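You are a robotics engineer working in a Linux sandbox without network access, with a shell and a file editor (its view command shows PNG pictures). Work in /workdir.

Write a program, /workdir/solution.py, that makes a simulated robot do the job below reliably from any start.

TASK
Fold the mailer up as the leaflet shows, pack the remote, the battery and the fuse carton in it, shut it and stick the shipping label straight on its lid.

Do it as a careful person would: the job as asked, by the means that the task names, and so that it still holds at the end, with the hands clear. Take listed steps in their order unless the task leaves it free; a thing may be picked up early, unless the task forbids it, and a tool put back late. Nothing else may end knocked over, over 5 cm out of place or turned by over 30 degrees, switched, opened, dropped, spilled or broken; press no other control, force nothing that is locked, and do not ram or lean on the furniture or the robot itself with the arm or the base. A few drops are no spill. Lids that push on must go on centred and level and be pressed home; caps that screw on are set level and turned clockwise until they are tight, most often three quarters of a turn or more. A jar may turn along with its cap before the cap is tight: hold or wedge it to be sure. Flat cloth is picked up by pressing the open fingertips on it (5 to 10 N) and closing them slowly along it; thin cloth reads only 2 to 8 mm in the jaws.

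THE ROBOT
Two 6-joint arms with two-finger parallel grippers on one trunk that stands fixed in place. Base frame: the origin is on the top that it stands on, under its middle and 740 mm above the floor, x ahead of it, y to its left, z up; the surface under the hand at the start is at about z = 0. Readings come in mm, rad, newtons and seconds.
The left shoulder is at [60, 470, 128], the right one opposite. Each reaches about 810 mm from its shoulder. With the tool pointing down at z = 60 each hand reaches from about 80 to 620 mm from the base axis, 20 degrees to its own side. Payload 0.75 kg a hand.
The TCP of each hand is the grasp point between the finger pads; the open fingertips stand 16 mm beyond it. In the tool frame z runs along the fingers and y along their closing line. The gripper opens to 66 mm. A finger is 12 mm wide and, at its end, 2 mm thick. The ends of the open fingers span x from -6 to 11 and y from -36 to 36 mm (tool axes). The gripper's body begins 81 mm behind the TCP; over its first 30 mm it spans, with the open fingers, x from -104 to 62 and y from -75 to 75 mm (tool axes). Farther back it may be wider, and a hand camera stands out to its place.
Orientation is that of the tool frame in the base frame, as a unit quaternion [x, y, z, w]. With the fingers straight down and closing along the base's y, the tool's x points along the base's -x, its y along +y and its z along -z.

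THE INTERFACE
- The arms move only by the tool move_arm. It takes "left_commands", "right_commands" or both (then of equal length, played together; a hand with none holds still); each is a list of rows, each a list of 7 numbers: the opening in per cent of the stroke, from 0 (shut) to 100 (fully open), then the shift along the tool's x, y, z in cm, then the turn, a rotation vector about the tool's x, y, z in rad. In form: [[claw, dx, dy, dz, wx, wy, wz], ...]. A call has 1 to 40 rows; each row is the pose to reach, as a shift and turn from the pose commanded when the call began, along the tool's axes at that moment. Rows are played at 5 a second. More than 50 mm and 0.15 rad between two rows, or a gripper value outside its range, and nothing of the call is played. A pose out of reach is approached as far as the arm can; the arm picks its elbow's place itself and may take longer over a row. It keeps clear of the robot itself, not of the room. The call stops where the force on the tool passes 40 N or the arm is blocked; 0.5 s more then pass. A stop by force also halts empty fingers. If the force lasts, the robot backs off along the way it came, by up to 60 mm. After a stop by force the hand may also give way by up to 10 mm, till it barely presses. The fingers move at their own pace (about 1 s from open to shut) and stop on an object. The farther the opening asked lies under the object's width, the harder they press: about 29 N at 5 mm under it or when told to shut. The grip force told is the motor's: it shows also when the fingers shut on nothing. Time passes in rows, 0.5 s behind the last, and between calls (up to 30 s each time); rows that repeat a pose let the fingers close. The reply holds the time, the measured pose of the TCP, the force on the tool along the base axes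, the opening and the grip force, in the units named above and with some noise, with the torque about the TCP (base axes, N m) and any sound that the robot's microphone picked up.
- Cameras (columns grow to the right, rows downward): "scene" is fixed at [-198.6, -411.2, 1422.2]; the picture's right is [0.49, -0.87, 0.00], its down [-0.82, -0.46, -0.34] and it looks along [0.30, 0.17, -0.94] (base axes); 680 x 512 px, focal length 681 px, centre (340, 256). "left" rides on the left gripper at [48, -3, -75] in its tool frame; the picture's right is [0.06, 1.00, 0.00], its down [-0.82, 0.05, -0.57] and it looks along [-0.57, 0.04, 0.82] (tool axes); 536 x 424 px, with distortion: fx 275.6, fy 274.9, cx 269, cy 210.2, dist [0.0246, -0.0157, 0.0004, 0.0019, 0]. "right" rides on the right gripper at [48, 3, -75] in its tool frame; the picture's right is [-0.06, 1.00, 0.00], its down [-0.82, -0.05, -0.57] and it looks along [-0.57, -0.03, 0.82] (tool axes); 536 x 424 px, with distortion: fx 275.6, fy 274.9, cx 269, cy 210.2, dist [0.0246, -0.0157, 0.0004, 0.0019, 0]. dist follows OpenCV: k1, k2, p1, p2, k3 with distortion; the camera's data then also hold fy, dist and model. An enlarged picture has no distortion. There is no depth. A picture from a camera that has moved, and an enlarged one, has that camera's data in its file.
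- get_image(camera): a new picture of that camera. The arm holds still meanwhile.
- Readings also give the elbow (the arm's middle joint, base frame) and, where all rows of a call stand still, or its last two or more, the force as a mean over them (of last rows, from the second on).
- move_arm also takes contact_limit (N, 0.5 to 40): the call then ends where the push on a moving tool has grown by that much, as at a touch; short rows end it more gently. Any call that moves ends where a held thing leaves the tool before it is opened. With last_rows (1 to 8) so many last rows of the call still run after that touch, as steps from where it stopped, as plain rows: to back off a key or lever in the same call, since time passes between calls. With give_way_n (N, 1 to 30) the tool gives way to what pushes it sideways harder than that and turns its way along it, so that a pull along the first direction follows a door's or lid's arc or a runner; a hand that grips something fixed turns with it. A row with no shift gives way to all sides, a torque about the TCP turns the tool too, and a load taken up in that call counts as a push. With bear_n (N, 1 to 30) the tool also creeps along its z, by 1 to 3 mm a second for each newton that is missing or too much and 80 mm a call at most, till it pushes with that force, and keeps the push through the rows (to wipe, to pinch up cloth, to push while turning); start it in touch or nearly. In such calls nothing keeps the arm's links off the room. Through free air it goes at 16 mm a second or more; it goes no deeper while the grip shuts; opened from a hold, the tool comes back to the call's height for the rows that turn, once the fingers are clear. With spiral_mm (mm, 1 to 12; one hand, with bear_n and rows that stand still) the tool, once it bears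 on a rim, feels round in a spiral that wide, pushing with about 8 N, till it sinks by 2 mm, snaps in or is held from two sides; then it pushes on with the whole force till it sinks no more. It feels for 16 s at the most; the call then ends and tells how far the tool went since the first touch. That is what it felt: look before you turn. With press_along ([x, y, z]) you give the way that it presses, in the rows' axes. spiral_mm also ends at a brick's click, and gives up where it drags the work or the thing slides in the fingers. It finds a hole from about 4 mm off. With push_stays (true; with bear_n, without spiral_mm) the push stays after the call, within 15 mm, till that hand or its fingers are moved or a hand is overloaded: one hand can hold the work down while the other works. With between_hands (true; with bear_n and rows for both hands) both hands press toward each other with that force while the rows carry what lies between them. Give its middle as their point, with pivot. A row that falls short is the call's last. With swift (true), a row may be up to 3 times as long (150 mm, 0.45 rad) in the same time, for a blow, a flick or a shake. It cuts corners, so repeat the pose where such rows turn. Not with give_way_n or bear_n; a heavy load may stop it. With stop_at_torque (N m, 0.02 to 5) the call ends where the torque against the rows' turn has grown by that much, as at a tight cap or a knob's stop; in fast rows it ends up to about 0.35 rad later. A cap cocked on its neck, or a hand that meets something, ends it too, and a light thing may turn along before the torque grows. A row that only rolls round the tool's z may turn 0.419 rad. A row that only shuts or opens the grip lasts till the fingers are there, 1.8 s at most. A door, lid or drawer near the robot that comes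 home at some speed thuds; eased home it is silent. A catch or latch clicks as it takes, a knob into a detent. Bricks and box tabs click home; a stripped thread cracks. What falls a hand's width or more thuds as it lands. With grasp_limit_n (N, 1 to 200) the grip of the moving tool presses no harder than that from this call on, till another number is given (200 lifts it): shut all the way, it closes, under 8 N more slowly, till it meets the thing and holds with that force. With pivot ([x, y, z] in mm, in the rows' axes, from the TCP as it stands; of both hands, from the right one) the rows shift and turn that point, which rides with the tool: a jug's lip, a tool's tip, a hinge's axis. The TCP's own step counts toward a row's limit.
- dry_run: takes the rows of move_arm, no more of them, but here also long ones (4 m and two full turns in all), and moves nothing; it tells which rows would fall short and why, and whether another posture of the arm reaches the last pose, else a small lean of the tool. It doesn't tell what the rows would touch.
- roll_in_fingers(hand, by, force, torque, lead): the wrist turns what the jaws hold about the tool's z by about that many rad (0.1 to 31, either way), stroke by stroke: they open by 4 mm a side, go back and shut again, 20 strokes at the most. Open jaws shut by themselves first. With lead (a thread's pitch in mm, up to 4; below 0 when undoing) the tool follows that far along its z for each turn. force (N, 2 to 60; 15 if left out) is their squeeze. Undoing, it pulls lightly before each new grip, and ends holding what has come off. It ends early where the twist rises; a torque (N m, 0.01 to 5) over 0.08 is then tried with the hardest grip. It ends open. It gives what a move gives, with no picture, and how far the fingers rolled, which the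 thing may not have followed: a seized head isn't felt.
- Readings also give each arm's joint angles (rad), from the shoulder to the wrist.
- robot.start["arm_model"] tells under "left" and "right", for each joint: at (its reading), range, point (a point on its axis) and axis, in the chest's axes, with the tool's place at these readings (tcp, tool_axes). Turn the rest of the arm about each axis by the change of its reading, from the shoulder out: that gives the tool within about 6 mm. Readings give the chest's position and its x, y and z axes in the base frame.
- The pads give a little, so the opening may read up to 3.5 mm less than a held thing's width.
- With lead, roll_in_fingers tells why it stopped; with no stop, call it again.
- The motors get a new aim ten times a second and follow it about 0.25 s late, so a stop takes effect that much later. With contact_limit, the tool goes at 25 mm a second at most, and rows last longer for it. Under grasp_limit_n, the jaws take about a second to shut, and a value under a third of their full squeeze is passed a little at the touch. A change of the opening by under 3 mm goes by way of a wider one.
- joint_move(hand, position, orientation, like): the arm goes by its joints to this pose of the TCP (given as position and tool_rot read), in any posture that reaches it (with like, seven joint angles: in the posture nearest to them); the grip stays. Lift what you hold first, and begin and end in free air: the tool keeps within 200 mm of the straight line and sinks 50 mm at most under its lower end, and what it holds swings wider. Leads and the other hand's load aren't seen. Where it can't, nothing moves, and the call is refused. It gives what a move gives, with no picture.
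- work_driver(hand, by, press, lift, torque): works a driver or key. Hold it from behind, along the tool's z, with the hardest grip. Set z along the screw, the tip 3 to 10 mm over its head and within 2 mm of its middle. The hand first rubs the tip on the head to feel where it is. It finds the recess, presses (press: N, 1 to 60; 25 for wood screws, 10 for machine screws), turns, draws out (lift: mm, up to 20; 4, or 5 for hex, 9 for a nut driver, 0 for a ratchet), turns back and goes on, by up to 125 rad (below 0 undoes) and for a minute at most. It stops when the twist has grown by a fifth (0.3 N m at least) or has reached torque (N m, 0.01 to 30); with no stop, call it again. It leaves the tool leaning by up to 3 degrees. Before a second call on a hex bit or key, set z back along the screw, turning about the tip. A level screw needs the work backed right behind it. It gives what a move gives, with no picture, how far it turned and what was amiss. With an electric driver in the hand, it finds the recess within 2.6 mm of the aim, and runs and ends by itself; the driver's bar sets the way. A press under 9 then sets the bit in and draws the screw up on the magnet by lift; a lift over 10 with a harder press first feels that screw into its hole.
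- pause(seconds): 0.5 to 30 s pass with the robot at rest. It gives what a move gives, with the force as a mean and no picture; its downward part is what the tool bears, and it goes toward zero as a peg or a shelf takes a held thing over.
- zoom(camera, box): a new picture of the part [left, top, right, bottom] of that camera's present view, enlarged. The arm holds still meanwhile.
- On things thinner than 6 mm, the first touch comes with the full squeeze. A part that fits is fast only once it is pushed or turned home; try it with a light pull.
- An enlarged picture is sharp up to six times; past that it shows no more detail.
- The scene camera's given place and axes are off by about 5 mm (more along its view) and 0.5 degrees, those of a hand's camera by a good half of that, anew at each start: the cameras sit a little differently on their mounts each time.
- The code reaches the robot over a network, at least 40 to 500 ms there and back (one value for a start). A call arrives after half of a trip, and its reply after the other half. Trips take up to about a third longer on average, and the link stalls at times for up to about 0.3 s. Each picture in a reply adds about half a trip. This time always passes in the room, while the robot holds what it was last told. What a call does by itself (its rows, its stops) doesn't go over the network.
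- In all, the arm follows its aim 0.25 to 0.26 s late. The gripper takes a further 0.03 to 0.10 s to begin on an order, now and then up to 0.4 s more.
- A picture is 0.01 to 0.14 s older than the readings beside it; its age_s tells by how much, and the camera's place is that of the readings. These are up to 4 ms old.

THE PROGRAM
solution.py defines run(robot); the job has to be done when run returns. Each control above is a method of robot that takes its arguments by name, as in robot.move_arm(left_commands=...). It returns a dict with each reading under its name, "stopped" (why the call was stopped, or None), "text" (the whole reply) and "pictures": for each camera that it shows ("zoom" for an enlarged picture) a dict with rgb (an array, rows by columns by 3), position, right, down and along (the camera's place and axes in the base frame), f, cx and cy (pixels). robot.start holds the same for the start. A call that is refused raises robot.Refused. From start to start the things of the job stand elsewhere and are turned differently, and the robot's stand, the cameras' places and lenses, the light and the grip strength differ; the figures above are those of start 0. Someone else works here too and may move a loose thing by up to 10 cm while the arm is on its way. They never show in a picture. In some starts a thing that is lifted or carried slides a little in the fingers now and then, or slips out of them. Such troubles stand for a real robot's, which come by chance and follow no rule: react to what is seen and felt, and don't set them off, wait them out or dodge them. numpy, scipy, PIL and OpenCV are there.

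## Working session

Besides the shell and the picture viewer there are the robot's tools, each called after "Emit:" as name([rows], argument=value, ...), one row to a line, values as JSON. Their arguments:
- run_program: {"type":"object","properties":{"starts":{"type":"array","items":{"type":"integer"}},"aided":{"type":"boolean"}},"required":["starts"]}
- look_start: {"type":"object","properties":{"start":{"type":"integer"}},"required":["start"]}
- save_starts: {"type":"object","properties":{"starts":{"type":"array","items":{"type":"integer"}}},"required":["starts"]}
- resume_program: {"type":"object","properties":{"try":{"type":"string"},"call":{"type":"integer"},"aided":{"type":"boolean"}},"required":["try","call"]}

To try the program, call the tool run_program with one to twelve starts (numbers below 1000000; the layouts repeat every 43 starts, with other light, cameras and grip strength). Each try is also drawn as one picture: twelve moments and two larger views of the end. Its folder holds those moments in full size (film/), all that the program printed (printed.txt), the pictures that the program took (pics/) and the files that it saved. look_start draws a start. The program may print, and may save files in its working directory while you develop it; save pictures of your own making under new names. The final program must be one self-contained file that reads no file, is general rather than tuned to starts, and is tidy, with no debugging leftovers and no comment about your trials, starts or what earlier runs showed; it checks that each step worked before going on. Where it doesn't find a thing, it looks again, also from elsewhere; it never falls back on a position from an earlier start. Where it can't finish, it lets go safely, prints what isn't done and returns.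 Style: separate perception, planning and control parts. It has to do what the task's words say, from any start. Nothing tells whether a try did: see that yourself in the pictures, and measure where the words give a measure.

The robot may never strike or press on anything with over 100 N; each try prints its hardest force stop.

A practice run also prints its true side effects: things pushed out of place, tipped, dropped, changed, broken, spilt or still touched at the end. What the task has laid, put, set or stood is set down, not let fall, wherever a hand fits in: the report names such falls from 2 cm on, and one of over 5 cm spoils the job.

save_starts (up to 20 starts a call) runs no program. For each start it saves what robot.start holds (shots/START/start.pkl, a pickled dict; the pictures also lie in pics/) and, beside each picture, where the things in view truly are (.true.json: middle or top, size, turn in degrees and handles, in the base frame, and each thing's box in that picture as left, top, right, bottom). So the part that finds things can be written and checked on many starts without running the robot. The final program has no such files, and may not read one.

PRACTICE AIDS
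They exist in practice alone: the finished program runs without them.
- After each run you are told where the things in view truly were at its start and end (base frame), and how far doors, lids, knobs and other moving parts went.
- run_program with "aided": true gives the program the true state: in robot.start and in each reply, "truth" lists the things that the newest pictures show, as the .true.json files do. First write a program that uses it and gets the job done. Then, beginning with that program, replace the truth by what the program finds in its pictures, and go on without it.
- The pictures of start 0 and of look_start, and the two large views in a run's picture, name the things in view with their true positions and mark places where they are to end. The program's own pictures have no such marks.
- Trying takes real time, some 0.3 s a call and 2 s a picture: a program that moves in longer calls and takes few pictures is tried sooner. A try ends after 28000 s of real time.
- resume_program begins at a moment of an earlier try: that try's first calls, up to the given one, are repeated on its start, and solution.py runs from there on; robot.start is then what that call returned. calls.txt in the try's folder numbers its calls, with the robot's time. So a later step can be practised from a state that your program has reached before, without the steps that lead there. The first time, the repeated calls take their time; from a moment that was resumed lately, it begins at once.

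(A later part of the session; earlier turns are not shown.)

```bash
cd /workdir && cat src/25_mailer.py src/30_planning.py
```

```text
def fit_mailer(views, expected, before):
    return expected


# ======================================================================
# Planning: ways for the hands, and the room that they need
# ======================================================================
JOINT_LOW, JOINT_HIGH = vec(-3.0, -1.7, -3.0, -2.95, 0.2, -2.95), vec(3.0, 1.2, 2.95, 2.95, 2.15, 2.95)
REACH = 600
AMPLE = 14  # mm to spare beyond which more is no better
FAST = 235
DOWN = np.diag([1., -1, -1])
MIRROR = vec(-1, 1, 1)


class Way:
    """A point on a hand's way: its frame, the opening in mm, and the force in N to push with."""

    def __init__(self, frame, opening, push=(0, 0, 0)):
        self.frame, self.opening, self.push = frame, opening, vec(*push)

    def but(self, up=0, opening=None, push=(0, 0, 0)):
        return Way(self.frame.shifted(UP * up), self.opening if opening is None else opening, push)

    def placed(self, frame):
        return Way(frame @ self.frame, self.opening, frame.R @ self.push)

    def on_side_of(self, hand):
        if hand == 'right':
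            return self
        return Way(Frame(self.frame.p * MIRROR, MIRROR[:, None] * self.frame.R * (1, -1, 1)), self.opening, self.push * MIRROR)

    def points(self):
        return self.frame(np.concatenate([GRIPPER_WIRE, *both_fingers(FINGER_WIRE, self.opening)]))


def hand_axes(lean, camera):
    """The axes of a hand that leans toward (x, y) by so many degrees, with its camera on the side of this bearing."""
    return rot(vec(-lean[1], lean[0], 0) * DEG) @ rot_z(camera * DEG) @ DOWN


def way(point, lean=(0, 0), camera=0, opening=0, finger=(0, 0), push=(0, 0, 0)):
    """The way that puts the middle of the fingertips at a point, or else the tip that lies toward `finger`."""
    R = hand_axes(lean, camera)
    return Way(Frame(vec(*point) - R[:, 1] * np.sign(R[:2, 1] @ finger) * opening / 2, R), opening, push)


HOME = way((230, 15, 250), (10, 0), 0, STROKE)


class Plan:
    """A step's moves in the mailer's frame. The worker's and the helper's ways each have +u on their own side."""

    def __init__(self, hand):
        self.hand, self.moves, self.result, self.done = hand, [], {}, set()
        self.worker = self.helper = HOME

    def go(self, worker=(), helper=(), brace=0, **how):
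        """Adds a move. With `brace`, the helper leans against that share of the worker's push."""
        if brace:
            helper = [self.helper.but(push=self.helper.push * UP + brace * w.push * (1, -1, 0)) for w in worker]
        self.worker, self.helper = [self.worker, *worker][-1], [self.helper, *helper][-1]
        ways = {hand: [w.on_side_of(hand) for w in ways]
                for hand, ways in ((self.hand, worker), (OTHER[self.hand], helper)) if ways}
        self.moves.append((ways, how))

    def hold(self, spot, force):
        """The helper, from above this spot, pins it down."""
        self.go(helper=[spot.but(12)], learn=0.4)
        self.go(helper=[spot.but(push=-UP * force * share) for share in (0, 0.5, 1)], speed=50)

    def leave(self, worker=(), helper=()):
        self.go([*worker, HOME], [*helper, HOME], speed=FAST)

    def expect(self, angles):
        self.result.update(as_seen_by(self.hand, angles))

    def ways(self):
        return {hand: [w for ways, _ in self.moves for w in ways.get(hand, ())] for hand in HANDS}


def pose_of(frame):
    return vec(*frame.p[:2], frame.yaw)


def carried(points, poses):
    """The points as each pose (x, y, yaw) on the table carries them."""
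    flat = (points[:, 0] + 1j * points[:, 1]) * np.exp(1j * poses[:, 2:]) + poses[:, :1] + 1j * poses[:, 1:2]
    return np.stack(np.broadcast_arrays(flat.real, flat.imag, points[:, 2]), -1)


def undersides(points, cell=12):
    """Of the points over each small square of the table, the lowest."""
    points = points[points[:, 2].argsort()]
    return points[np.unique((points[:, :2] // cell) @ (1, 1000), return_index=True)[1]]


def swept(ways):
    return undersides(np.concatenate([w.points() for some in ways.values() for w in some]))


def reach_slack(ways, poses=np.zeros((1, 3))):
    """For each pose of the ways' frame, about how many mm the arms have to spare in reach and joint range."""
    slack = np.full(len(poses), np.inf)
    for hand, some in ways.items():
        frames = [w.frame @ Frame(-TIP) for w in some]
        tcp = Frame(carried(np.array([f.p for f in frames]), poses), rot_z(poses[:, 2:]) @ np.array([f.R for f in frames]))
        q, wrist = inverse(hand, tcp), tcp.p - tcp.R[..., 2] * WRIST_TO_TCP - SHOULDER[hand]
        slack = np.min([slack, REACH - np.linalg.norm(wrist, axis=-1).max(1),
                        150 * np.minimum(q - JOINT_LOW, JOINT_HIGH - q).min((1, 2))], 0)
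    return slack


class Room:
    """What stands on the table: for each thing its height and every place's distance from it."""
    MARGIN = 12

    def __init__(self, things=()):
        self.things = dict(things)

    def adding(self, name, covered, height):
        outside, inside = (cv2.distanceTransform(mask.astype('u1'), cv2.DIST_L2, 5) for mask in (~covered, covered))
        return Room({**self.things, name: (height, (np.minimum(outside, 1000) - inside) * MAP_STEP)})

    def without(self, *names):
        return Room({name: thing for name, thing in self.things.items() if name not in names})

    def only(self, *names):
        return Room({name: self.things[name] for name in names if name in self.things})

    def gaps(self, points):
        cells = np.moveaxis(map_cells(points), -1, 0)[::-1]
        gaps = np.full(points.shape[:-1], 500.0)
        for height, distance in self.things.values():
            near = points[..., 2] < height + 60
            found = map_coordinates(distance, cells[:, near], order=1, mode='nearest')
            gaps[near] = np.minimum(gaps[near], np.maximum(found, points[near][:, 2] - height))
        return gaps

    def slack(self, ways, poses=np.zeros((1, 3)), also=np.zeros((0, 3))):
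        """For each pose of the ways' frame, the mm to spare for the arms, and for further points that go along."""
        gaps = self.gaps(carried(undersides(np.r_[swept(ways), also]), poses)).min(1)
        return np.minimum(gaps - self.MARGIN, reach_slack(ways, poses))


def fixtures(clear, mailer, items, label):
    """The room without the loose things: whatever is neither clear table nor one of them counts as tall."""
    bases = [SHOULDER[hand] for hand in HANDS]
    known = clear | map_area(mailer.frame(SLABS['blank'].points), 25) | map_area(feeder_outline(label), 40) | map_discs(bases, 175)
    for name, frame in items.items():
        known |= map_area(frame(rectangle(ITEMS[name])), 30)
    tall = cv2.morphologyEx((~known).astype('u1'), cv2.MORPH_OPEN, np.ones((7, 7))) > 0
    room = Room().adding('tall', tall | map_discs([np.zeros(3)], 50), 1000)
    return room.adding('plates', map_discs(bases, 125), 25).adding('bases', map_discs(bases, 85), 200)


def furnish(room, items, label):
    room = room.adding('feeder', map_area(feeder_outline(label)) | map_area(label(rectangle(LABEL))), FEEDER[2])
    for name, frame in items.items():
        room = room.adding(name, map_area(frame(rectangle(ITEMS[name]))), ITEMS[name][2])
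    return room


# ---- Where the mailer should stand, and how it gets there
BEST_STATION = vec(300, 0, -90 * DEG)
STATIONS = BEST_STATION + corners(np.arange(-60, 61, 15), np.arange(-165, 166, 15), np.arange(-35, 36, 7) * DEG)


def coming_steps(mailer, count=7):
    """For each of the next steps, the ways to choose from, and points on the mailer as it should be by then."""
    for later in range(count):
        plans = next_plans(mailer)
        if later and next_step(mailer)[0] is roll_side:
            del plans[1:]
        if plans:
            yield [plan.ways() for plan in plans], mailer.points()
            mailer = mailer.changed(None, plans[0].result, plans[0].done)


def best_station(room, steps):
    """The pose with room for the first of the steps and, as far as can be, for those after it."""
    poses = STATIONS
    score = -np.linalg.norm((poses - BEST_STATION) * (1, 1, 300), axis=1) / 40
    for later, (choices, points) in enumerate(steps):
        slack = np.minimum(np.max([room.slack(ways, poses, points) for ways in choices], 0), AMPLE)
        if later:
            score += 0.8 ** later * (np.maximum(slack, 0) + 20 * (slack > 3))
        else:
            good = slack > slack.max() - 8
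            poses, score = poses[good], (score + 2 * slack)[good]
    return poses[score.argmax()]


def slide_path(room, mailer, goal):
    """Poses that take the mailer to the goal, well clear of what is fixed and if possible of the items."""
    start, middle = pose_of(mailer.frame), vec(0, 50, 0)
    points = undersides(mailer.points(), 20) - middle
    fixed, loose = room.without(*ITEMS), room.only(*ITEMS)
    turn, tries = wrap(goal[2] - start[2]), []
    for by in [turn] + [turn - np.sign(turn) * 2 * np.pi] * int(abs(turn) > 2):
        ends = np.array([start, (*goal[:2], start[2] + by)])
        ends[:, :2] = carried(middle[None], ends)[:, 0, :2]
        share = np.linspace(0, 1, 12 + int(abs(by) * 9))
        waves = np.sin(np.pi * share[:, None] * np.arange(1, 6))

        def path(x):
            return np.linspace(*ends, len(share)) + waves @ x.reshape(-1, 3) / (1, 1, 250)

        def misfit(x):
            moved = carried(points, path(x))
            return np.r_[np.maximum(30 - fixed.gaps(moved).min(1), 0), 0.1 * np.maximum(30 - loose.gaps(moved).min(1), 0),
                         0.2 * (np.diff(path(x), axis=0) * (1, 1, 250)).ravel()]

        fit = least_squares(misfit, np.zeros(15), x_scale=30, max_nfev=20)
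        tries.append((fit.cost, path(fit.x)))
    poses = min(tries, key=lambda t: t[0])[1]
    return np.c_[carried(-middle[None], poses)[:, 0, :2], poses[:, 2]]


# Inner corners of the flat mailer: where a fingertip is set down, and where it then lodges.
NOOKS = {'notch': ((136, 141, 0), (108, 133, 0)), 'behind': ((174, 82, 0), (153.5, 64.5, 0)),
         'before': ((174, -82, 0), (153.5, -64.5, 0)), 'tuck': ((108, 260, 0), (90, 246, 0)),
         'thumb': ((0, -146, 0), (0, -123, 0))}
NOOK_PAIRS = [('notch', 'notch'), ('behind', 'before'), ('notch', 'before'), ('tuck', 'before'), ('tuck', 'notch'),
              ('behind', 'thumb'), ('notch', 'thumb')]


def arms_apart(tips):
    """For rows of places of both hands, how far each is from the other arm, seen from above."""
    gaps = []
    for hand in HANDS:
        arm, to = ((tips[h] - SHOULDER[hand])[:, :2] for h in (hand, OTHER[hand]))
        share = np.clip((arm * to).sum(1) / (arm * arm).sum(1), 0, 1)
        gaps.append(np.linalg.norm(to - arm * share[:, None], axis=1))
    return np.min(gaps, 0)


def run_length(slack):
    """The last index up to which there is room, and the least slack till then."""
    end = np.argmax(np.r_[slack, -1] < 0) - 1
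    return end, slack[:end + 1].min(initial=AMPLE)


def nook_posture(room, hand, track):
    """The axes in which a hand can follow a nook farthest, and its slack along the track."""
    options = []
    x, y, _ = SHOULDER[hand] - track[:12, 1].mean(0)
    for lean, veer, camera in product((16, 5), (0, -35, 35), (90, -90)):
        bearing = np.arctan2(y, x) / DEG + veer
        tip = way((0, 0, 0), rot_z(bearing * DEG)[:2, 0] * lean, bearing + camera)
        slack = np.min([room.slack({hand: [tip]}, track[:, lodged]) for lodged in (0, 1)], 0)
        options.append((run_length(slack), tip.frame.R, slack))
    return max(options, key=lambda option: option[0])[1:]


def cage(room, path):
    """How far along the path two fingertips in facing nooks can take the flat mailer, and the moves for that."""
    tracks = {(nook, s): carried(np.array(NOOKS[nook]) * (s, 1, 1), path) for nook, s in product(NOOKS, (1, -1))}
    postures = {(hand, nook): nook_posture(room, hand, tracks[nook]) for hand, nook in product(HANDS, tracks)}

    def merit(nooks):
        apart = arms_apart({hand: tracks[nook][:, 1] for hand, nook in nooks.items()})
        return run_length(np.min([apart - 195, *(postures[pair][1] for pair in nooks.items())], 0))

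    def tip(hand, i, lodged, push=(0, 0, 0)):
        return Way(Frame(tracks[nooks[hand]][i, lodged], postures[hand, nooks[hand]][0]), 0, push)

    def pressing(hand, i):
        own, other = (tracks[nooks[h]][:, 1] for h in (hand, OTHER[hand]))
        return tip(hand, i, 1, 4 * unit(other[i] - own[i]) + 2 * unit(np.gradient(own, axis=0)[i]) * (0 < i < end) - 6 * UP)

    nooks = max((dict(zip(hands, zip(pair, (s, -s)))) for pair, s, hands in product(NOOK_PAIRS, (1, -1), (HANDS, HANDS[::-1]))), key=merit)
    end = merit(nooks)[0]
    return end, [({hand: [tip(hand, 0, 0).but(130)] for hand in HANDS}, dict(speed=FAST, by_joints=True)),
                 ({hand: [tip(hand, 0, 0).but(16)] for hand in HANDS}, dict(speed=FAST, learn=0.4)),
                 ({hand: [tip(hand, 0, 0, -6 * UP)] * 2 + [pressing(hand, 0)] for hand in HANDS}, dict(speed=45)),
                 ({hand: [pressing(hand, i) for i in range(1, end + 1)] for hand in HANDS}, dict(speed=90)),
                 ({hand: [tip(hand, end, 0).but(up) for up in (4, 130)] for hand in HANDS}, {})]


def tow(room, mailer, path):
    """The path's end, and the moves that take the mailer there by its standing front wall."""
    options = []
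    for hand in HANDS:
        def grip(i, angle, up, opening):
            return wall_grip(angle, 40).but(up, opening).on_side_of(hand).placed(on_table(*path[i]))

        front, aside = mailer.angles['front'], way((170, -70, 150), (10, -4), 0, 40).on_side_of(hand)
        moves = [([aside.placed(mailer.frame), grip(0, front, 45, 40), grip(0, front, 0, 40)], dict(speed=FAST, learn=0.3)),
                 ([grip(0, 88, 0, 20)], {}), ([grip(0, 88, 0, 0)], {}),
                 ([grip(i, 88, 1, 0) for i in range(len(path))], dict(speed=80, turn=0.25)),
                 ([grip(-1, 88, 0, 30)], {}), ([grip(-1, 88, 45, 30), aside.placed(on_table(*path[-1]))], dict(speed=FAST))]
        options.append((room.slack({hand: [w for ways, _ in moves for w in ways]})[0], [({hand: ways}, how) for ways, how in moves]))
    return len(path) - 1, max(options, key=lambda option: option[0])[1]
```

```bash
cd /workdir && cat src/33_steps.py
```

```text
# ---- The folds. Card springs back by nearly half, so each crease is taken far past its final angle and held there.
OUTER, RIM, INNER, WING = ('outer', 1), ('rim', 1), ('inner', 1), ('wing', 1)
BACKWARD = (0, -1)
VARIANT = 0


def touch(panel, point, angles, force=(0, 0, 0), **hand):
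    """The way to a point of a panel, with a push; both are given as for the panel lying flat."""
    frame = panel_frame(panel, angles)
    return way(frame(point), push=frame.R @ force, **hand)


def wall_grip(angle, u):
    return touch('front', (u, -109, CARD / 2), {'front': angle}, lean=(8, 0))


def raise_front(plan, angles):
    """Pins the floor, pries the front wall's edge off the table by friction, then gets under it and folds it over."""
    pin, edge = way((-50, 32, 2.5), (30, 30), -90), vec(50, -129.5, 0)
    pry = dict(lean=(0, -10), opening=STROKE, finger=BACKWARD)

    def under(angle, force=0, opening=STROKE):
        return touch('front', (50, -115, 0), {'front': angle}, UP * force, lean=(0, -22), opening=opening, finger=BACKWARD)

    plan.go([way((50, -138, 100), **pry)], [way((110, 20, 110), (20, 22), -90), pin.but(45)], speed=FAST)
    plan.hold(pin, 27)
    if angles['front'] < 14:
        plan.go([way(edge + (0, -6, z), **pry) for z in (20, 10)], learn=0.4)
        plan.go([way(edge + (0, v, 0), push=(0, force, -5), **pry) for v, force in ((-6, 0), (0, 0), (1, 18))], brace=0.4, speed=30)
        plan.go([touch('front', edge + (0, 1, 0.2), {'front': a}, (0, 18, 4.5 * min(1, a / 12)), **pry)
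                 for a in (1.4, 5, *np.linspace(10, 55, 6))], brace=0.4, speed=50)
        plan.go([touch('front', edge - (0, 14, 0), {'front': 55}, **pry)], brace=0.4, speed=80)
    plan.go([way((50, -138, z), (0, -22), 0, STROKE, BACKWARD) for z in (55, 6)])
    plan.go([under(6)] + [under(a, min(5.5, a / 10), np.interp(a, (60, 100), (66, 36))) for a in np.linspace(25, 148, 8)],
            brace=0.5, speed=80, wait=2)
    plan.go([under(a, 0, 40) for a in (128, 110, 93, 75)], brace=0.5)
    plan.expect({'front': 84})
    plan.leave([plan.worker.but(50)], [pin, pin.but(95), way((130, 20, 150), (20, 22), -90)])


def raise_back(plan, angles):
    """Breaks the back crease by lifting the floor at the front wall, then folds wall and lid over by a wing."""
    pin, side_pin = way((60, 100, 2.5), (30, 5), -90), way((222, 10, 2.5), (22, 0), 0, STROKE)
    hook = dict(lean=(22, 18), camera=-20, opening=STROKE, finger=(0.34, 0.94))

    def grip(lift, opening, out=48):
        hinge = Frame((0, 59, CARD / 2), rot_x(-lift * DEG))
        point = hinge(panel_frame('front', angles)((45, -59 - out, CARD / 2)) - hinge.p)
        return way(point, (8, angles['front'] - 90 + lift), 0, opening, push=UP * min(lift / 6, 2.3))

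    def under(angle, force=0):
        return touch(WING, (100, 215, 0), {'back': angle}, UP * force, **hook)

    if angles['back'] < 12:
        plan.go([grip(0, 40, 110), grip(0, 40)], [pin.but(110), pin.but(25)], speed=FAST)
        plan.hold(pin, 20)
        plan.go([grip(0, 0)])
        plan.go([grip(a, 0) for a in (10, 20, 32, 45)], speed=80, wait=1.5)
        plan.go([grip(30, 0), grip(20, 0).but()])
        plan.go(helper=[pin, pin.but(4), pin.but(40), side_pin.but(70)])
        plan.go([grip(10, 0).but(), grip(0, 0)], speed=60)
        plan.hold(side_pin, 25)
        plan.go([grip(0, 40)])
        plan.go([grip(0, 40, 100)])
    else:
        plan.go(helper=[side_pin.but(100)], speed=FAST)
        plan.hold(side_pin, 25)
        plan.go([way((200, 200, 130), **hook)])
    start = max(angles['back'] - 12, 8)
    plan.go([way((125, 215, 115), **hook), way((110, 246, 95), **hook), way((110, 246, 15), **hook)])
    plan.go([under(start)] + [under(a, min(2, a / 25)) for a in np.linspace(start + 17, 151, 10)], brace=0.5, speed=120, wait=2)
    plan.go([under(a) for a in (135, 115, 95, 75)], brace=0.5)
    plan.expect({'back': 82})
    plan.leave([way((195, 105, 190), **hook)], [side_pin, side_pin.but(30)])


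def fold_ears(plan, angles):
    """Pins the floor and pushes this side's ears in with shut fingers."""
    pin, aside = way((8, -6, 2.5), (8, -5), 90), way((190, -20, 130), (22, -5), 60)
    between = way((225, -10, 130), (28, 8), -90)
    plan.go([between, way((175, 0, 105), (45, 9), -110)], [aside, way((20, -8, 100), (8, -5), 90)], speed=FAST)
    plan.hold(pin, 25)
    for wall, end, lean, camera in (('back', 1, (46, 4), -120), ('front', -1, (44, 13), -110)):
        ear = wall + ' ear', 1

        def behind(angle, out=None, height=24, force=0):
            point = (95 + (out or np.interp(angle, (0, 60), (50, 42))), end * (59 + height), -4)
            return touch(ear, point, {ear: angle, wall: angles[wall] - (angle > 0) * np.clip(angles[wall] - 72, 0, 10)},
                         UP * force, lean=lean, camera=camera)

        if angles[ear] < EAR_IN:
            start = min(angles[ear], 40) - 24
            plan.go([behind(start + 34, 70, 88), behind(start, 70, 88), behind(start, 56, 70), behind(start, 54)], learn=0.3)
            plan.go([behind(a, force=2.3 * (a > 10)) for a in np.linspace(start + 24, 150, 9)], brace=0.5, speed=70, wait=2)
            plan.go([behind(a) for a in (130, 108, 86, 65)] + [behind(50, 65, 40), behind(40, 75, 88)], brace=0.5, speed=100)
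            plan.expect({ear: 85, wall: min(angles[wall], 71)})
    plan.leave([between], [pin, pin.but(95), aside])


def break_side(plan, angles, under):
    """The helper lifts the mailer by its front wall, so that the worker gets under the side and bends it up."""
    def grip(up, opening, force=0):
        return wall_grip(90, 26).but(up, opening, -UP * force)

    plan.go([way((256, -25, z), (20, 0), 90, STROKE, (1, 0)) for z in (100, 8)],
            [wall_grip(angles['front'], 26).but(up, 40) for up in (60, 0)], speed=FAST)
    for helper, speed in ((grip(0, 25), 160), (grip(0, 0), 160), (grip(30, 0), 60)):
        plan.go(helper=[helper], speed=speed)
    plan.go([under(4, 0, 238, v=-25)], speed=60)
    plan.go([under(a, 5, u, force, -25) for a, u, force in ((15, 234, 1), (30, 230, 1.5), (45, 228, 1.5), (60, 228, 1.5))],
            [grip(15, 0), grip(0, 0, 6), grip(0, 0, 7)], speed=70, wait=0.5)
    plan.go([under(40, 0, 228), under(20, 0, 236)], [grip(0, 0)])
    plan.go(helper=[grip(0, 30)])
    plan.go(helper=[grip(55, 30)])


def square_walls(plan, angles):
    """The helper brings front and back wall upright, so that their ears fit under the rim. Gives its way out."""
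    def nudge(angle, out=58):
        return touch('front', (65, -59 - out, 0), {'front': angle}, lean=(15, 0), camera=10, opening=50, finger=BACKWARD)

    def prop(angle, out=156, u=106):
        return touch(WING, (u, 59 + out, 0), {'back': angle}, lean=(22, 10), camera=-20, opening=STROKE, finger=(0.34, 0.94))

    def ear_grip(wall, ear, opening):
        return touch(('back ear', 1), (133, 97, CARD / 2), {'back': wall, ('back ear', 1): ear},
                     lean=(6, -20), camera=90, opening=opening)

    plan.go(helper=[nudge(75, 100), nudge(66), nudge(92)], speed=100)
    if VARIANT % 2:
        plan.go(helper=[nudge(78), nudge(80, 100), prop(100, 215, 175), prop(58, 215, 165), prop(56, 175, 135), prop(58)])
        plan.go(helper=[prop(75), prop(88)], speed=60)
        return [prop(78), prop(76, 175, 135), prop(76, 215, 165), prop(76, 215, 245)]
    found = ear_grip(angles['back'], angles['back ear', -1], 40)
    plan.go(helper=[nudge(78), nudge(80, 105), way((130, -25, 125), (8, -20), 90, 40), found.but(50), found])
    plan.go(helper=[found.but(opening=0)])
    plan.go(helper=[ear_grip(wall, 88, 0).but(push=-UP * force) for wall, force in ((80, 2), (91, 4))], speed=40)
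    return [plan.helper.but(up, 30) for up in (0, 0, 0, 70)] + [way((190, -20, 150), (12, -10), 80, 30)]


def roll_side(plan, angles):
    """Raises this side, rolls its inner wall over the ears, and rocks the tabs into their slots."""
    pin = way((50, -5, 2.5), (8, -5), 90)

    def under(outer, curl, u, force=0, v=0):
        return touch(INNER, (u, v, 0), {OUTER: outer, RIM: curl / 2, INNER: curl / 2}, UP * force,
                     lean=(22, -8 * min(1, outer / 45)), camera=90, opening=STROKE, finger=(1, 0))

    def tip(finger, u, z, lean, opening, inward=0, down=4):
        return way((u, -2, z), (lean, -9), 88, opening, (finger, 0), (-inward, 0, -down))

    over = [tip(1, 98, 121, 22, 40, 2, 0), tip(1, 78, 116, 22, 34, 3, 1), tip(1, 61, 106, 22, 34, 3, 3),
            tip(1, 53, 90, 22, 30, 2), tip(1, 52, 80, 22, 30, 1)]
    outer, curl = angles[OUTER], angles[RIM] + angles[INNER]
    if outer < 14:
        break_side(plan, angles, under)
        curl = 5
    else:
        entry = under(outer - 9, curl - 9, 262)
        plan.go([entry.but(max(150 - entry.frame.p[2], 0)), entry, under(outer - 7, curl - 7, 230)],
                [way((190, -20, 130), (22, -5), 90)])
    plan.go(helper=[pin.but(98)], turn=0.7)
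    plan.hold(pin, 25)
    plan.go([under(a, curl, u, 1.4) for a, u in ((30, 230), (45, 226), (60, 222), (75, 220)) if a > outer]
            + over[min(int(max(curl, 0) / 20), 4):], brace=0.5, speed=90)
    # The inner finger takes over from the outer one, which then straddles the outer wall.
    plan.go([tip(1, 52, 80, 22, 20, 1), tip(1, 52, 80, 20, 8, 1), tip(-1, 46, 84, 10, 8, 1)]
            + [tip(-1, 50, 94, 6, opening, 1, 3) for opening in (8, 18, 28, 38, 48, 58, 66)], brace=0.5, speed=80)
    plan.go([tip(-1, 52, 80, 20, 66), tip(-1, 54, 78, 19, 56)], brace=0.5, speed=60)
    plan.go(helper=[pin, pin.but(6), way((75, -8, 85), (12, -5), 90), way((130, -20, 110), (15, -5), 90)])
    way_out = square_walls(plan, angles) if angles['inner', -1] < 80 else []
    plan.go([tip(-1, *spot) for spot in ((50, 70, 18, 52), (52, 62, 13, 48), (54, 54, 8, 45), (58, 48, 4, 41), (63, 42, 2, 36))], speed=50)
    plan.go([tip(-1, *spot) for spot in ((69, 38, 2, 30), (76, 36, 2, 23), (82, 35, 3, 17), (88, 35, 4, 12))], speed=50)
    plan.go([tip(0, 95, 35, 4, 0)])
    plan.go([tip(0, 95, 35, 4, 0, down=force) for force in (14, 24)])
    plan.go([tip(0, 95, 35, -12, 0, down=24)], turn=0.3)
    plan.go([tip(0, 95, 35, -8, 16, down=0)])
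    plan.go([tip(0, 95, 35, 4, opening, down=0) for opening in (20, 45)])
    plan.expect({OUTER: 90, RIM: 82, INNER: 98, ('front ear', 1): 90, ('back ear', 1): 90, 'front': 85, 'back': 86})
    plan.done.add(('latched', plan.hand))
    plan.leave([plan.worker.but(80), way((200, -20, 150), (15, -5), 80, STROKE)], way_out)


def seat_rims(plan, angles):
    """Both hands press the rims down, which drives the tabs home."""
    spot = way((93, -18, 74), (11, -6))
    plan.go([spot.but(40), spot.but(14)], [spot.but(40), spot.but(14)], learn=0.4)
    for ways, how in (([spot.but(1), spot.but(push=-UP * 15)], dict(speed=40)), ([spot.but(push=-UP * 27)], dict(wait=0.5))):
        plan.go(ways, ways, **how)
    plan.leave([spot.but(1), spot.but(30)], [spot.but(1), spot.but(30)])
    plan.expect({(name, s): 90 for name in ('rim', 'inner') for s in (1, -1)})
    plan.done.add('seated')


def fold_wing(plan, angles):
    """Pins the floor, pushes this side's wing in with one finger and pinches it against the lid."""
    pin, aside = way((5, -13, 2.5), (2, -8), 90), way((190, -65, 130), (15, -8), 90)
    before = way((15, -65, 100), (2, -8), 90)

    def behind(angle, opening=STROKE, out=48, force=0):
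        return touch(WING, (87.2 + out, 194, 0), {**angles, WING: angle}, UP * force, lean=(55, 8), opening=opening, finger=BACKWARD)

    start, between = angles[WING], way((220, 10, 150), (25, 8), 0, STROKE)
    plan.go([between, behind(start + 30, out=110)], [aside, before, pin.but(92)], speed=FAST)
    plan.hold(pin, 25)
    plan.go([behind(start - 25, out=90), behind(start - 25, out=54)], learn=0.3)
    plan.go([behind(a, force=3 * (a > start + 10)) for a in np.linspace(start, 115, 7)], brace=0.5, speed=70)
    plan.go([behind(a, 48 * np.sin(a * DEG) + 5 + (160 - a) * 0.3) for a in np.linspace(125, 160, 5)], speed=50, wait=1.5)
    plan.go([behind(140, 50), behind(120), behind(100), behind(80), behind(60, out=70), behind(40, out=110)], brace=0.5, speed=110)
    plan.expect({WING: 91})
    plan.leave([between], [pin, pin.but(92), before, aside])


RIM_PIN = way((95.5, -10, 75), (47, 9), -90)
RIM_APPROACH = [way((200, -20, 140), (25, 8), -90), way((125, -10, 97), (47, 9), -90)]


def on_tuck(rise, tuck, out, lean, force=0, back=90, u=-45):
    """The way to the tuck flap's outer face, for the lid standing `rise` degrees above level."""
    return touch('tuck', (u, 244.5 + out, -1), {'back': back, 'lid': 180 - back - rise, 'tuck': tuck}, UP * force, lean=lean)


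def crease_lid(plan, angles):
    """Holds the box by a rim, lays the lid down, bends the tuck flap over the front wall and then on by its edge."""
    def on_edge(rise, tuck, lean, ahead=0):
        edge = panel_frame('tuck', {'back': 90, 'lid': 90 - rise, 'tuck': tuck})((-45, 309.3, 0))
        return way(edge - (0, 22 * np.tan((27 + lean) * DEG) + 1.5 + ahead, 22), (32, lean), push=vec(0, 3.5, -1) * (not ahead))

    start, bent = 180 - angles['back'] - angles['lid'], angles['tuck']
    plan.go([way((220, 80, 220), (25, 10))] + [on_tuck(start + 10, bent, 50, (38, 12), 0, angles['back'], u) for u in (160, 15)],
            RIM_APPROACH, speed=FAST, learn=0.4)
    plan.hold(RIM_PIN, 26)
    plan.go([on_tuck(rise, bent, np.interp(rise, (0, 90), (42, 50)), (32 + rise / 15, rise / 4 - 10), 2, u=rise * 0.66 - 45)
             for rise in (90, 80, 70, 60, 48, 36, 24, 12, 2) if rise < start + 5], brace=1, speed=80)
    plan.go([on_tuck(rise, max(tuck, bent), 48, (32, -12), 6) for rise, tuck in ((2, 20), (3, 40), (5, 60))], brace=1, speed=50, wait=1.5)
    plan.go([on_tuck(rise, tuck, 48, (32, -5)) for rise, tuck in ((4, 35), (15, 25), (30, 22), (42, 20))], brace=1, speed=120)
    plan.go([on_edge(50, 20, 0, 25), on_edge(34, 28, 8, 20)], brace=1, speed=120)
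    plan.go([on_edge(*stage) for stage in ((34, 34, 8), (38, 55, 5), (44, 75, 0), (50, 95, -5), (56, 114, -8))], brace=1, speed=45, wait=1.5)
    plan.go([on_edge(52, 90, -8, 1), on_edge(47, 66, -8, 1), on_edge(47, 60, -10, 20)], brace=1, speed=100)
    plan.expect({'lid': 45, 'tuck': 61})
    plan.leave([way((130, -115, 160), (25, -8))], [RIM_PIN, RIM_PIN.but(15), *RIM_APPROACH[::-1]])


def tuck_in(plan, angles):
    """Holds the box by a rim, folds the tuck flap under and lowers the lid till the flap is behind the front wall."""
    start, bent = 180 - angles['back'] - angles['lid'], angles['tuck']
    plan.go([on_tuck(start, bent - 25, 50, (32, -10), 0, angles['back'], u) for u in (120, -45)], RIM_APPROACH, speed=FAST, learn=0.3)
    plan.hold(RIM_PIN, 26)
    plan.go([on_tuck(rise, tuck, 46, (32, np.interp(tuck - rise, (30, 85), (-10, -22))), (tuck - bent) / 12, 88)
             for rise, tuck in ((start, bent), (start - 4, 85), (42, 100), (42, 113), (32, 112), (24, 109))], brace=1, speed=45)
    plan.go([on_tuck(23, 85, 42, (32, -22), 0, 88), way((-20, -95, 110), (20, -15))], brace=1)
    plan.expect({'lid': 70, 'tuck': 98})
    plan.leave([way((120, -95, 170), (15, -10))], [RIM_PIN, RIM_PIN.but(15), *RIM_APPROACH[::-1]])


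def press_lid(plan, angles):
    """Pushes the lid home."""
    def on_lid(rise, force=0):
        return touch('lid', (0, 229.5, -1), {'back': 88, 'lid': 92 - rise}, UP * force, lean=(15, 0))

    start = 180 - angles['back'] - angles['lid']
    plan.go([on_lid(start + 12).but(20), on_lid(start + 8)], RIM_APPROACH, speed=FAST)
    plan.hold(RIM_PIN, 20)
    plan.go([on_lid(rise) for rise in np.linspace(start, 3, 3)], speed=60)
    plan.go([on_lid(-1, 10)], wait=2)
    plan.expect({'lid': 181 - angles['back'], 'tuck': 86})
    plan.leave([on_lid(0), on_lid(0).but(50)], [RIM_PIN, RIM_PIN.but(15), *RIM_APPROACH[::-1]])


# The least angles at which a fold counts as made.
WALL_UP, WALL_STILL_UP, EAR_IN, WING_IN, TUCK_BENT = 68, 56, 70, 82, 48


def tuck_is_in(angles):
    """Whether the tuck flap's edge is behind the front wall and below its top."""
    edge = panel_frame('front', angles).local(panel_frame('tuck', angles)((0, 309.3, CARD / 2)))
    return edge[1] > -130 and edge[2] > 0


def next_step(mailer):
    """The leaflet's first step that is still to do and the hands that may do it; None once the mailer is shut."""
    angles = mailer.angles
    open_sides = [hand for hand in HANDS if ('latched', hand) not in mailer.done]
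    for wall, step in (('front', raise_front), ('back', raise_back)):
        ears_out = max(angles[wall + ' ear', s] for s in (1, -1)) < 30
        if len(open_sides) == 2 and ears_out and angles[wall] < WALL_UP:
            return step, HANDS
    for hand in open_sides:
        if min(angles[ear, SIDE[hand]] for ear in ('front ear', 'back ear')) < EAR_IN and angles['outer', SIDE[hand]] < 14:
            return fold_ears, [hand]
    if open_sides:
        return roll_side, open_sides
    if 'seated' not in mailer.done:
        return seat_rims, HANDS[:1]
    for hand in HANDS:
        if angles['wing', SIDE[hand]] < WING_IN and angles['lid'] < 30:
            return fold_wing, [hand]
    if not tuck_is_in(angles):
        return (tuck_in if angles['tuck'] > TUCK_BENT else crease_lid), HANDS
    return (press_lid, HANDS) if angles['back'] + angles['lid'] < 177 else (None, ())


def next_plans(mailer):
    step, hands = next_step(mailer)
    plans = [Plan(hand) for hand in hands]
    for plan in plans:
        step(plan, as_seen_by(plan.hand, mailer.angles))
    return plans
```

```bash
cd /workdir && cat src/36_handling.py src/40_control.py
```

```text
# ---- Looking round, and handling the items and the label
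SURVEY = [way((250, -150, 260), (5, 0), -90, STROKE), way((165, 0, 165), (25, -20), -35, STROKE), HOME,
          way((160, 40, 160), (15, 15), 35, STROKE), way((270, 70, 270), (5, 0), 90, STROKE)]
CLOSE_SURVEY = [way((150, -30, 100), (20, -25), -35, STROKE), way((135, 40, 90), (3, -6), -6, STROKE),
                way((160, 130, 120), (15, 28), 35, STROKE), way((190, 20, 100), (31, 5), 0, STROKE), HOME]
WIDE_SURVEY = [way((u, v, 280), camera=camera, opening=STROKE) for u, v, camera in ((420, 60, -90), (200, -120, 45))]
PACKING_PLACES = {'remote': 0, 'battery': -54, 'fuse carton': 55}


def near_shoulder(hand, goal, height):
    """A way on the line from the shoulder to the goal, close enough in for the arm to swing round freely."""
    out = (goal.frame.p - SHOULDER[hand])[:2]
    return Way(Frame((*(SHOULDER[hand][:2] + unit(out) * np.clip(np.linalg.norm(out), 270, 330)), height), goal.frame.R), goal.opening)


def with_mailer(room, mailer):
    points = mailer.frame(mailer.points())
    for name, low, high in (('walls', 12, 80), ('lid', 80, 260)):
        some = points[(points[:, 2] > low) & (points[:, 2] <= high)]
        if len(some):
            room = room.adding(name, map_discs(some, 6), some[:, 2].max())
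    return room


def item_grip(lean=10):
    return way((0, 0, 6), (0, -lean), 90, STROKE)


def best_item_grip(room, name, item):
    """The hand for an item, the item's frame turned to suit that hand, and the hand's lean."""
    def merit(option):
        hand, frame, lean = option
        ways = {hand: [item_grip(lean).but(up).placed(frame) for up in (0, 60)]}
        near = np.linalg.norm(item.p - SHOULDER[hand])
        return min(room.without(*ITEMS).slack(ways)[0], 8) + min(reach_slack(ways)[0], 60) / 30 - lean / 3 - near / 100

    return max(product(HANDS, (item, item @ on_table(0, 0, np.pi)), (10, 19)), key=merit)


def best_viewpoint(room, hand, point, height, camera):
    """A way from which the hand's camera sees the point clear of the fingers, turned as nearly as can be as asked."""
    def viewpoint(bearing, lean):
        R = hand_axes(unit((SHOULDER[hand] - point)[:2]) * lean, bearing)
        return Way(Frame(point + R @ (0.22 * height - 25, 0, -height), R), STROKE)

    def merit(option):
        return min(room.slack({hand: [viewpoint(*option)]})[0], AMPLE) - abs(option[0] - camera) / 30 - option[1] / 10

    return viewpoint(*max(product(camera + np.arange(-180, 180, 30), (0, 15, 30)), key=merit))


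def parking_place(room, name, hand, item, lean, wanted):
    """A frame for an item that is clear of the points where room is wanted, and can be got to in a straight line."""
    here = pose_of(item)
    poses = here + corners(np.arange(-300, 301, 20), np.arange(-300, 301, 20), np.arange(-60, 61, 30) * DEG)
    others, outline = room.without(name), along_edges(rectangle(ITEMS[name]), 20)[0]
    ways = {hand: [item_grip(lean)]}
    clear = Room().adding('wanted', map_discs(wanted, 12), 100).gaps(carried(outline, poses)).min(1)
    slack = [others.slack(ways, poses, outline), clear - 20]
    slack += [others.slack({hand: [item_grip(lean).but(40)]}, here + (poses - here) * share, outline + UP * 40) + 10
              for share in (0.25, 0.5, 0.75)]
    score = np.minimum(np.min(slack, 0), 20) - np.linalg.norm((poses - here) * (1, 1, 40), axis=1) / 25
    return on_table(*poses[score.argmax()])


def packing_ways(name, hand, lean):
    """The way into the box and the place to let go. The small items go in tilted, so the fingers clear the walls."""
    u, width = PACKING_PLACES[name], ITEMS[name][0]
    tilt = -np.sign(u) * 16 * DEG
    put = item_grip(lean).but(opening=width - 5).placed(Frame((u, 4, 3.5 + abs(np.sin(tilt)) * width / 2), rot_y(tilt)))
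    beside = way((200, -60, 125), (5, -12), 90, put.opening).on_side_of(hand)
    return [beside] + [Way(Frame(p, put.frame.R), put.opening) for p in ((u / 2, -50, 112), (u * 0.6, 0, 104))] + [put.but(22)], put


LABEL_GRIPS = {(bend, s * skew, camera) for (bend, skew), s, camera in product(((60, 0), (55, 25), (45, 45), (35, 65)), (1, -1), (0, 180))}


def label_pinch(skew):
    """Where on the label the fingers pinch, turned so that the hand comes from -y."""
    return on_table(12 * np.sin(skew * DEG), FEEDER_LIP - 5 - 6 * abs(np.sin(skew * DEG)), skew * DEG)


def peel_label(bend, skew, camera):
    """Ways in the label's frame: to its free end, under it to bend it up and pinch it, and off the feeder."""
    lip = Frame((0, FEEDER_LIP, 0))
    pinch = lip @ Frame(R=rot_x(-bend * DEG)) @ lip.inverse() @ label_pinch(skew) @ way((0, 0, 0), (0, -90), camera).frame

    def lower_tip(y, z, opening):
        return Way(pinch.shifted(vec(0, y, z) + rot_x(-bend * DEG) @ UP * opening / 2), opening)

    return ([lower_tip(-30, z, 60) for z in (60, -20)],
            [lower_tip(*spot) for spot in ((-10, -18, 60), (-8, -11, 50), (-4, -4, 40))]
            + [lower_tip(0, 0, opening) for opening in (30, 22, 14, 7, 0, 0)],
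            [lower_tip(10, 21, 0), lower_tip(35, 76, 0)])


def stick_label(plan, target, skew, camera):
    """Holds the lid down, lets the label's far end touch, lays it back, draws the finger out and wipes it down."""
    pinch, s = target @ label_pinch(skew), SIDE[plan.hand]
    free = label_pinch(skew).local(rectangle(LABEL))[:, 1].max()
    pin = way((68, target.p[1], target.p[2] - 1), (42, 7), -90)

    def lower_tip(v, z, opening=0):
        return way((0, v, z), (0, -42), camera, opening, BACKWARD).placed(pinch).on_side_of(plan.hand)

    def wipe(u, v, up=0):
        return way(target((u, v, up - 2)) * (s, 1, 1), (20, 0), push=-UP * 6 * (not up))

    plan.go([lower_tip(20, free + 45)], [way((200, 0, 150), (25, 5), -90), pin.but(30)])
    plan.hold(pin, 14)
    plan.go([lower_tip(0.3 * free, 0.75 * free + 10)], learn=0.4)
    plan.go([lower_tip(0.32 * free, 0.75 * free), lower_tip(0.22 * free, 0.43 * free), lower_tip(7, 6)], speed=40)
    plan.go([lower_tip(7, 6, opening) for opening in (8, 16, 24)] + [lower_tip(-34, 9, 24), lower_tip(-44, 36, 24)], speed=40)
    plan.go([wipe(0, 30, 60)], by_joints=True)
    plan.go([wipe(0, 30, 12)], learn=0.3)
    strokes = [(0, 30), (0, -35), (12, -35), (12, 35), (23, 35), (23, -35), (-12, -35), (-12, 35), (-23, 35), (-23, -35)]
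    plan.go([wipe(*spot) for spot in strokes], speed=60)
    plan.leave([wipe(-23, -35, 40)], [pin, pin.but(30), way((200, 0, 150), (25, 5), -90)])


def hands_apart(plan):
    """About the least gap between the hands at the ends of a plan's moves."""
    now, gaps = {hand: HOME.on_side_of(hand) for hand in HANDS}, []
    for ways, _ in plan.moves:
        now.update({hand: some[-1] for hand, some in ways.items()})
        gaps.append(np.linalg.norm(now['left'].points()[:, None] - now['right'].points(), axis=-1).min())
    return min(gaps)


def label_place(mailer):
    """The label's frame on the shut lid, in the mailer's frame."""
    return Frame(panel_frame('lid', mailer.angles)((15, 187, 0)))


def label_plan(mailer, hand, grip, turns):
    plan = Plan(hand)
    stick_label(plan, label_place(mailer) @ on_table(0, 0, turns * np.pi), *grip[1:])
    return plan


def label_options(room, label, mailer):
    """Ways to take the label and stick it on, as (merit, hand, grip, half turns on the lid), the best first."""
    options, around = [], with_mailer(room, mailer)
    for hand, grip in product(HANDS, LABEL_GRIPS):
        near, pinch, off = ([w.placed(label) for w in ways] for ways in peel_label(*grip))
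        slack = min(around.without('feeder').slack({hand: near + pinch[-1:] + off})[0],
                    around.gaps(np.concatenate([w.frame(GRIPPER_WIRE) for w in near + pinch])).min() - 8)
        for turns in (0, 1) if slack > -40 else ():
            plan = label_plan(mailer, hand, grip, turns)
            least = min(slack, room.slack(plan.ways(), pose_of(mailer.frame)[None])[0], hands_apart(plan) - 15, AMPLE)
            options.append((least - abs(grip[1]) / 8 - 2 * turns, hand, grip, turns))
    return sorted(options, reverse=True)


def last_steps(room, mailer, items, label):
    """As coming_steps, for all that follows the folding: shutting, labelling and packing."""
    shut = mailer.changed(on_table(*BEST_STATION), {'back': 90, 'lid': 90, 'tuck': 90})
    ways = [label_plan(shut, *option[1:]).ways() for option in label_options(room, label, shut)[:1]]
    for name, item in items.items():
        hand, _, lean = best_item_grip(room, name, item)
        ways.append({hand: packing_ways(name, hand, lean)[0]})
    steps = list(coming_steps(mailer))
    return steps[:1] + [([some], mailer.points()) for some in ways] + steps[1:]


# ======================================================================
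# Control
# ======================================================================
class Blocked(Exception):
    """A force stopped the hands."""


class CannotGoOn(Exception):
    """The job can't be finished."""


class Arm:
    """Turns true hand frames into commands, allowing for the joints' errors, friction and give."""
    PLAY = vec(2.8, 16, 9.2, 3.3, 4, 3.3) / 1000
    STIFFNESS = vec(170, 270, 320, 65, 200, 50) * 1000

    def __init__(self, hand, reply):
        self.hand, self.model = hand, ArmModel(hand)
        self.read(reply)
        self.mount = self.told_mount = (self.tcp @ Frame(TIP)).inverse() @ View(reply['pictures'][hand]).frame
        self.sent = self.tcp
        self.aim = Way(self.frame, min(self.width, STROKE))
        self.wanted, self.lean, self.bias = self.q, np.zeros(6), np.zeros(6)

    def read(self, reply):
        self.tcp = Frame(reply[self.hand + '_position'], Rotation.from_quat(reply[self.hand + '_tool_rot']).as_matrix())
        self.q = inverse(self.hand, self.tcp)
        self.width = reply[self.hand + '_width']

    @property
    def frame(self):
        return self.model.frame(self.q)

    def command(self, way):
        q = self.model.angles(way.frame)
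        give = np.zeros(6)
        if way.push.any():
            here = forward(self.hand, q)(TIP)
            levers = np.array([forward(self.hand, q + d)(TIP) - here for d in np.eye(6) * 1e-4]) / 1e-4
            give = levers @ way.push / self.STIFFNESS
        pressing_in_place = way.push.any() and np.allclose(q, self.wanted, atol=1e-6)
        self.lean = np.clip(self.lean + (q - self.wanted) / 0.0015, -1, 1) * (not pressing_in_place)
        self.wanted = q
        out = np.linalg.norm((way.frame((0, 0, -150)) - SHOULDER[self.hand])[:2])
        sag = vec(0, (400 - out) * 3e-5, 0, 0, 0, 0)
        return forward(self.hand, q + self.lean * self.PLAY + give + sag - self.bias)

    def camera(self, q):
        return self.model.frame(q) @ self.model.camera_turn @ self.mount

    def by_joints(self, ways):
        """The same ways with others between them, so that each joint turns evenly."""
        route = [self.aim]
        for goal in ways:
            ends = route[-1].frame, goal.frame
            a, b = map(self.model.angles, ends)
            count = int(np.abs(b - a).max() / 0.14) + 2
            for q, z in zip(np.linspace(a, b, count)[1:-1], np.linspace(ends[0].p[2], ends[1].p[2], count)[1:-1]):
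                frame = self.model.frame(q)
                route.append(Way(frame.shifted(UP * max(z - frame.p[2], 0)), goal.opening))
            route.append(goal)
        return route[1:]

    def rest(self):
        """The command that leaves the joints where they are, with no pull against their friction."""
        self.lean = np.zeros(6)
        return self.command(self.aim)

    def rows(self, commands):
        origin, self.sent = self.sent.inverse(), commands[-1][0]
        steps = [(origin @ frame, np.clip(opening / STROKE, 0, 1) * 100) for frame, opening in commands]
        return [[float(x) for x in (claw, *step.p / 10, *rot_vector(step.R))] for step, claw in steps]


def rows_between(pairs, shift, turn):
    gaps = [a.inverse() @ b for a, b in pairs]
    size = max(max(np.linalg.norm(g.p) / shift, np.linalg.norm(rot_vector(g.R)) / turn) for g in gaps)
    return max(1, int(np.ceil(size - 0.02)))


class Rig:
    """Both arms, the cameras and the microphone."""

    def __init__(self, robot):
        self.robot, self.clicks = robot, 0
        self.arms = {hand: Arm(hand, robot.start) for hand in HANDS}
        self.scene = View(robot.start['pictures']['scene'])

    def __getitem__(self, hand):
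        return self.arms[hand]

    def commands(self, ways, speed, turn):
        """Each hand's commanded frame and opening, row by row."""
        commands = {hand: [(self[hand].sent, self[hand].aim.opening)] for hand in HANDS}
        legs = max(map(len, ways.values()), default=1)
        for i in range(legs):
            last = {hand: self[hand].aim for hand in HANDS}
            goal = {hand: ways[hand][i] if i < len(ways.get(hand, ())) else last[hand] for hand in HANDS}
            ends = [(last[hand].frame, goal[hand].frame) for hand in HANDS]
            count = rows_between(ends, speed / 5, turn / 5)
            eased = [count - 0.45, count - 0.13] if i == legs - 1 and rows_between(ends, 9, 0.04) > count else []
            for k in vec(*range(1, count), *eased, count) / count:
                pairs = []
                for hand, arm in self.arms.items():
                    a, b = last[hand], goal[hand]
                    arm.aim = Way(a.frame.toward(b.frame, k), b.opening, a.push + (b.push - a.push) * k)
                    pairs.append((commands[hand][-1][0], arm.command(arm.aim) if hand in ways else arm.rest()))
                parts = rows_between(pairs, 49, 0.148)
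                for hand, (a, b) in zip(HANDS, pairs):
                    commands[hand] += [(a.toward(b, (j + 1) / parts), goal[hand].opening) for j in range(parts)]
        return {hand: rows[1:] for hand, rows in commands.items()}

    def play(self, commands):
        first = 0
        while first < len(commands['left']):
            reply = self.robot.move_arm(**{hand + '_commands': self[hand].rows(commands[hand][first:first + 40]) for hand in HANDS})
            self.clicks += (reply.get('heard') or '').count('click')
            for arm in self.arms.values():
                arm.read(reply)
                if reply['stopped']:
                    arm.sent = arm.tcp
            row = re.search(r'stopped in row (\d+).*left the tool', reply['text'])
            if reply['stopped'] and not row:
                for arm in self.arms.values():
                    arm.wanted, arm.aim = arm.q, Way(arm.frame, arm.aim.opening)
                raise Blocked(reply['stopped'])
            first += max(1, int(row[1]) - 1) if row else 40

    def move(self, ways, speed=160, turn=0.68, learn=0, wait=0, by_joints=False):
        """Takes the hands through their ways together, at mm and rad a second; learns that share of the final error."""
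        if by_joints:
            ways = {hand: self[hand].by_joints(some) for hand, some in ways.items()}
        self.play(self.commands(ways, speed, turn))
        for hand in ways:
            if not self[hand].aim.push.any():
                self[hand].bias += learn * np.clip(self[hand].q - self[hand].wanted, -0.015, 0.015)
        if wait:
            self.play({hand: rows * int(wait * 5) for hand, rows in self.commands({}, speed, turn).items()})

    def perform(self, moves, frame=Frame()):
        for ways, how in moves:
            self.move({hand: [w.placed(frame) for w in some] for hand, some in ways.items()}, **how)

    def swing(self, hand, *ways, learn=0):
        self.move({hand: ways}, FAST, 0.73, learn, by_joints=True)

    def let_go(self):
        """Both hands ease off, open a little and rise."""
        loose = {hand: Way(arm.frame, min(arm.width + 12, STROKE)) for hand, arm in self.arms.items()}
        self.move({hand: [w] * 3 + [w.but(max(170 - w.frame.p[2], 0))] for hand, w in loose.items()}, speed=80)

    def look(self, hand):
        """A view from a hand's camera, with the frame that it truly has."""
        arm = self[hand]
        view = View(self.robot.get_image(camera=hand)['pictures'][hand])
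        view.hand, view.q = hand, inverse(hand, view.frame @ arm.told_mount.inverse() @ Frame(-TIP))
        view.frame = arm.camera(view.q)
        if arm.mount is not arm.told_mount:
            self.hide_fingers(view)
        return view

    def hide_fingers(self, view):
        arm = self[view.hand]
        for finger in both_fingers(FINGER, arm.width):
            view.hide((view.frame @ arm.mount.inverse())(finger))

    def overview(self):
        """The scene camera's view of the table, enlarged."""
        at = self.scene.project(corners((-60, 700), (-600, 600), [0]))
        height, width = self.scene.free.shape
        box = [int(x) for x in (*np.maximum(at.min(0), 0), *np.minimum(at.max(0), (width, height)))]
        return View(self.robot.zoom(camera='scene', box=box)['pictures']['zoom'], self.scene.frame)
```

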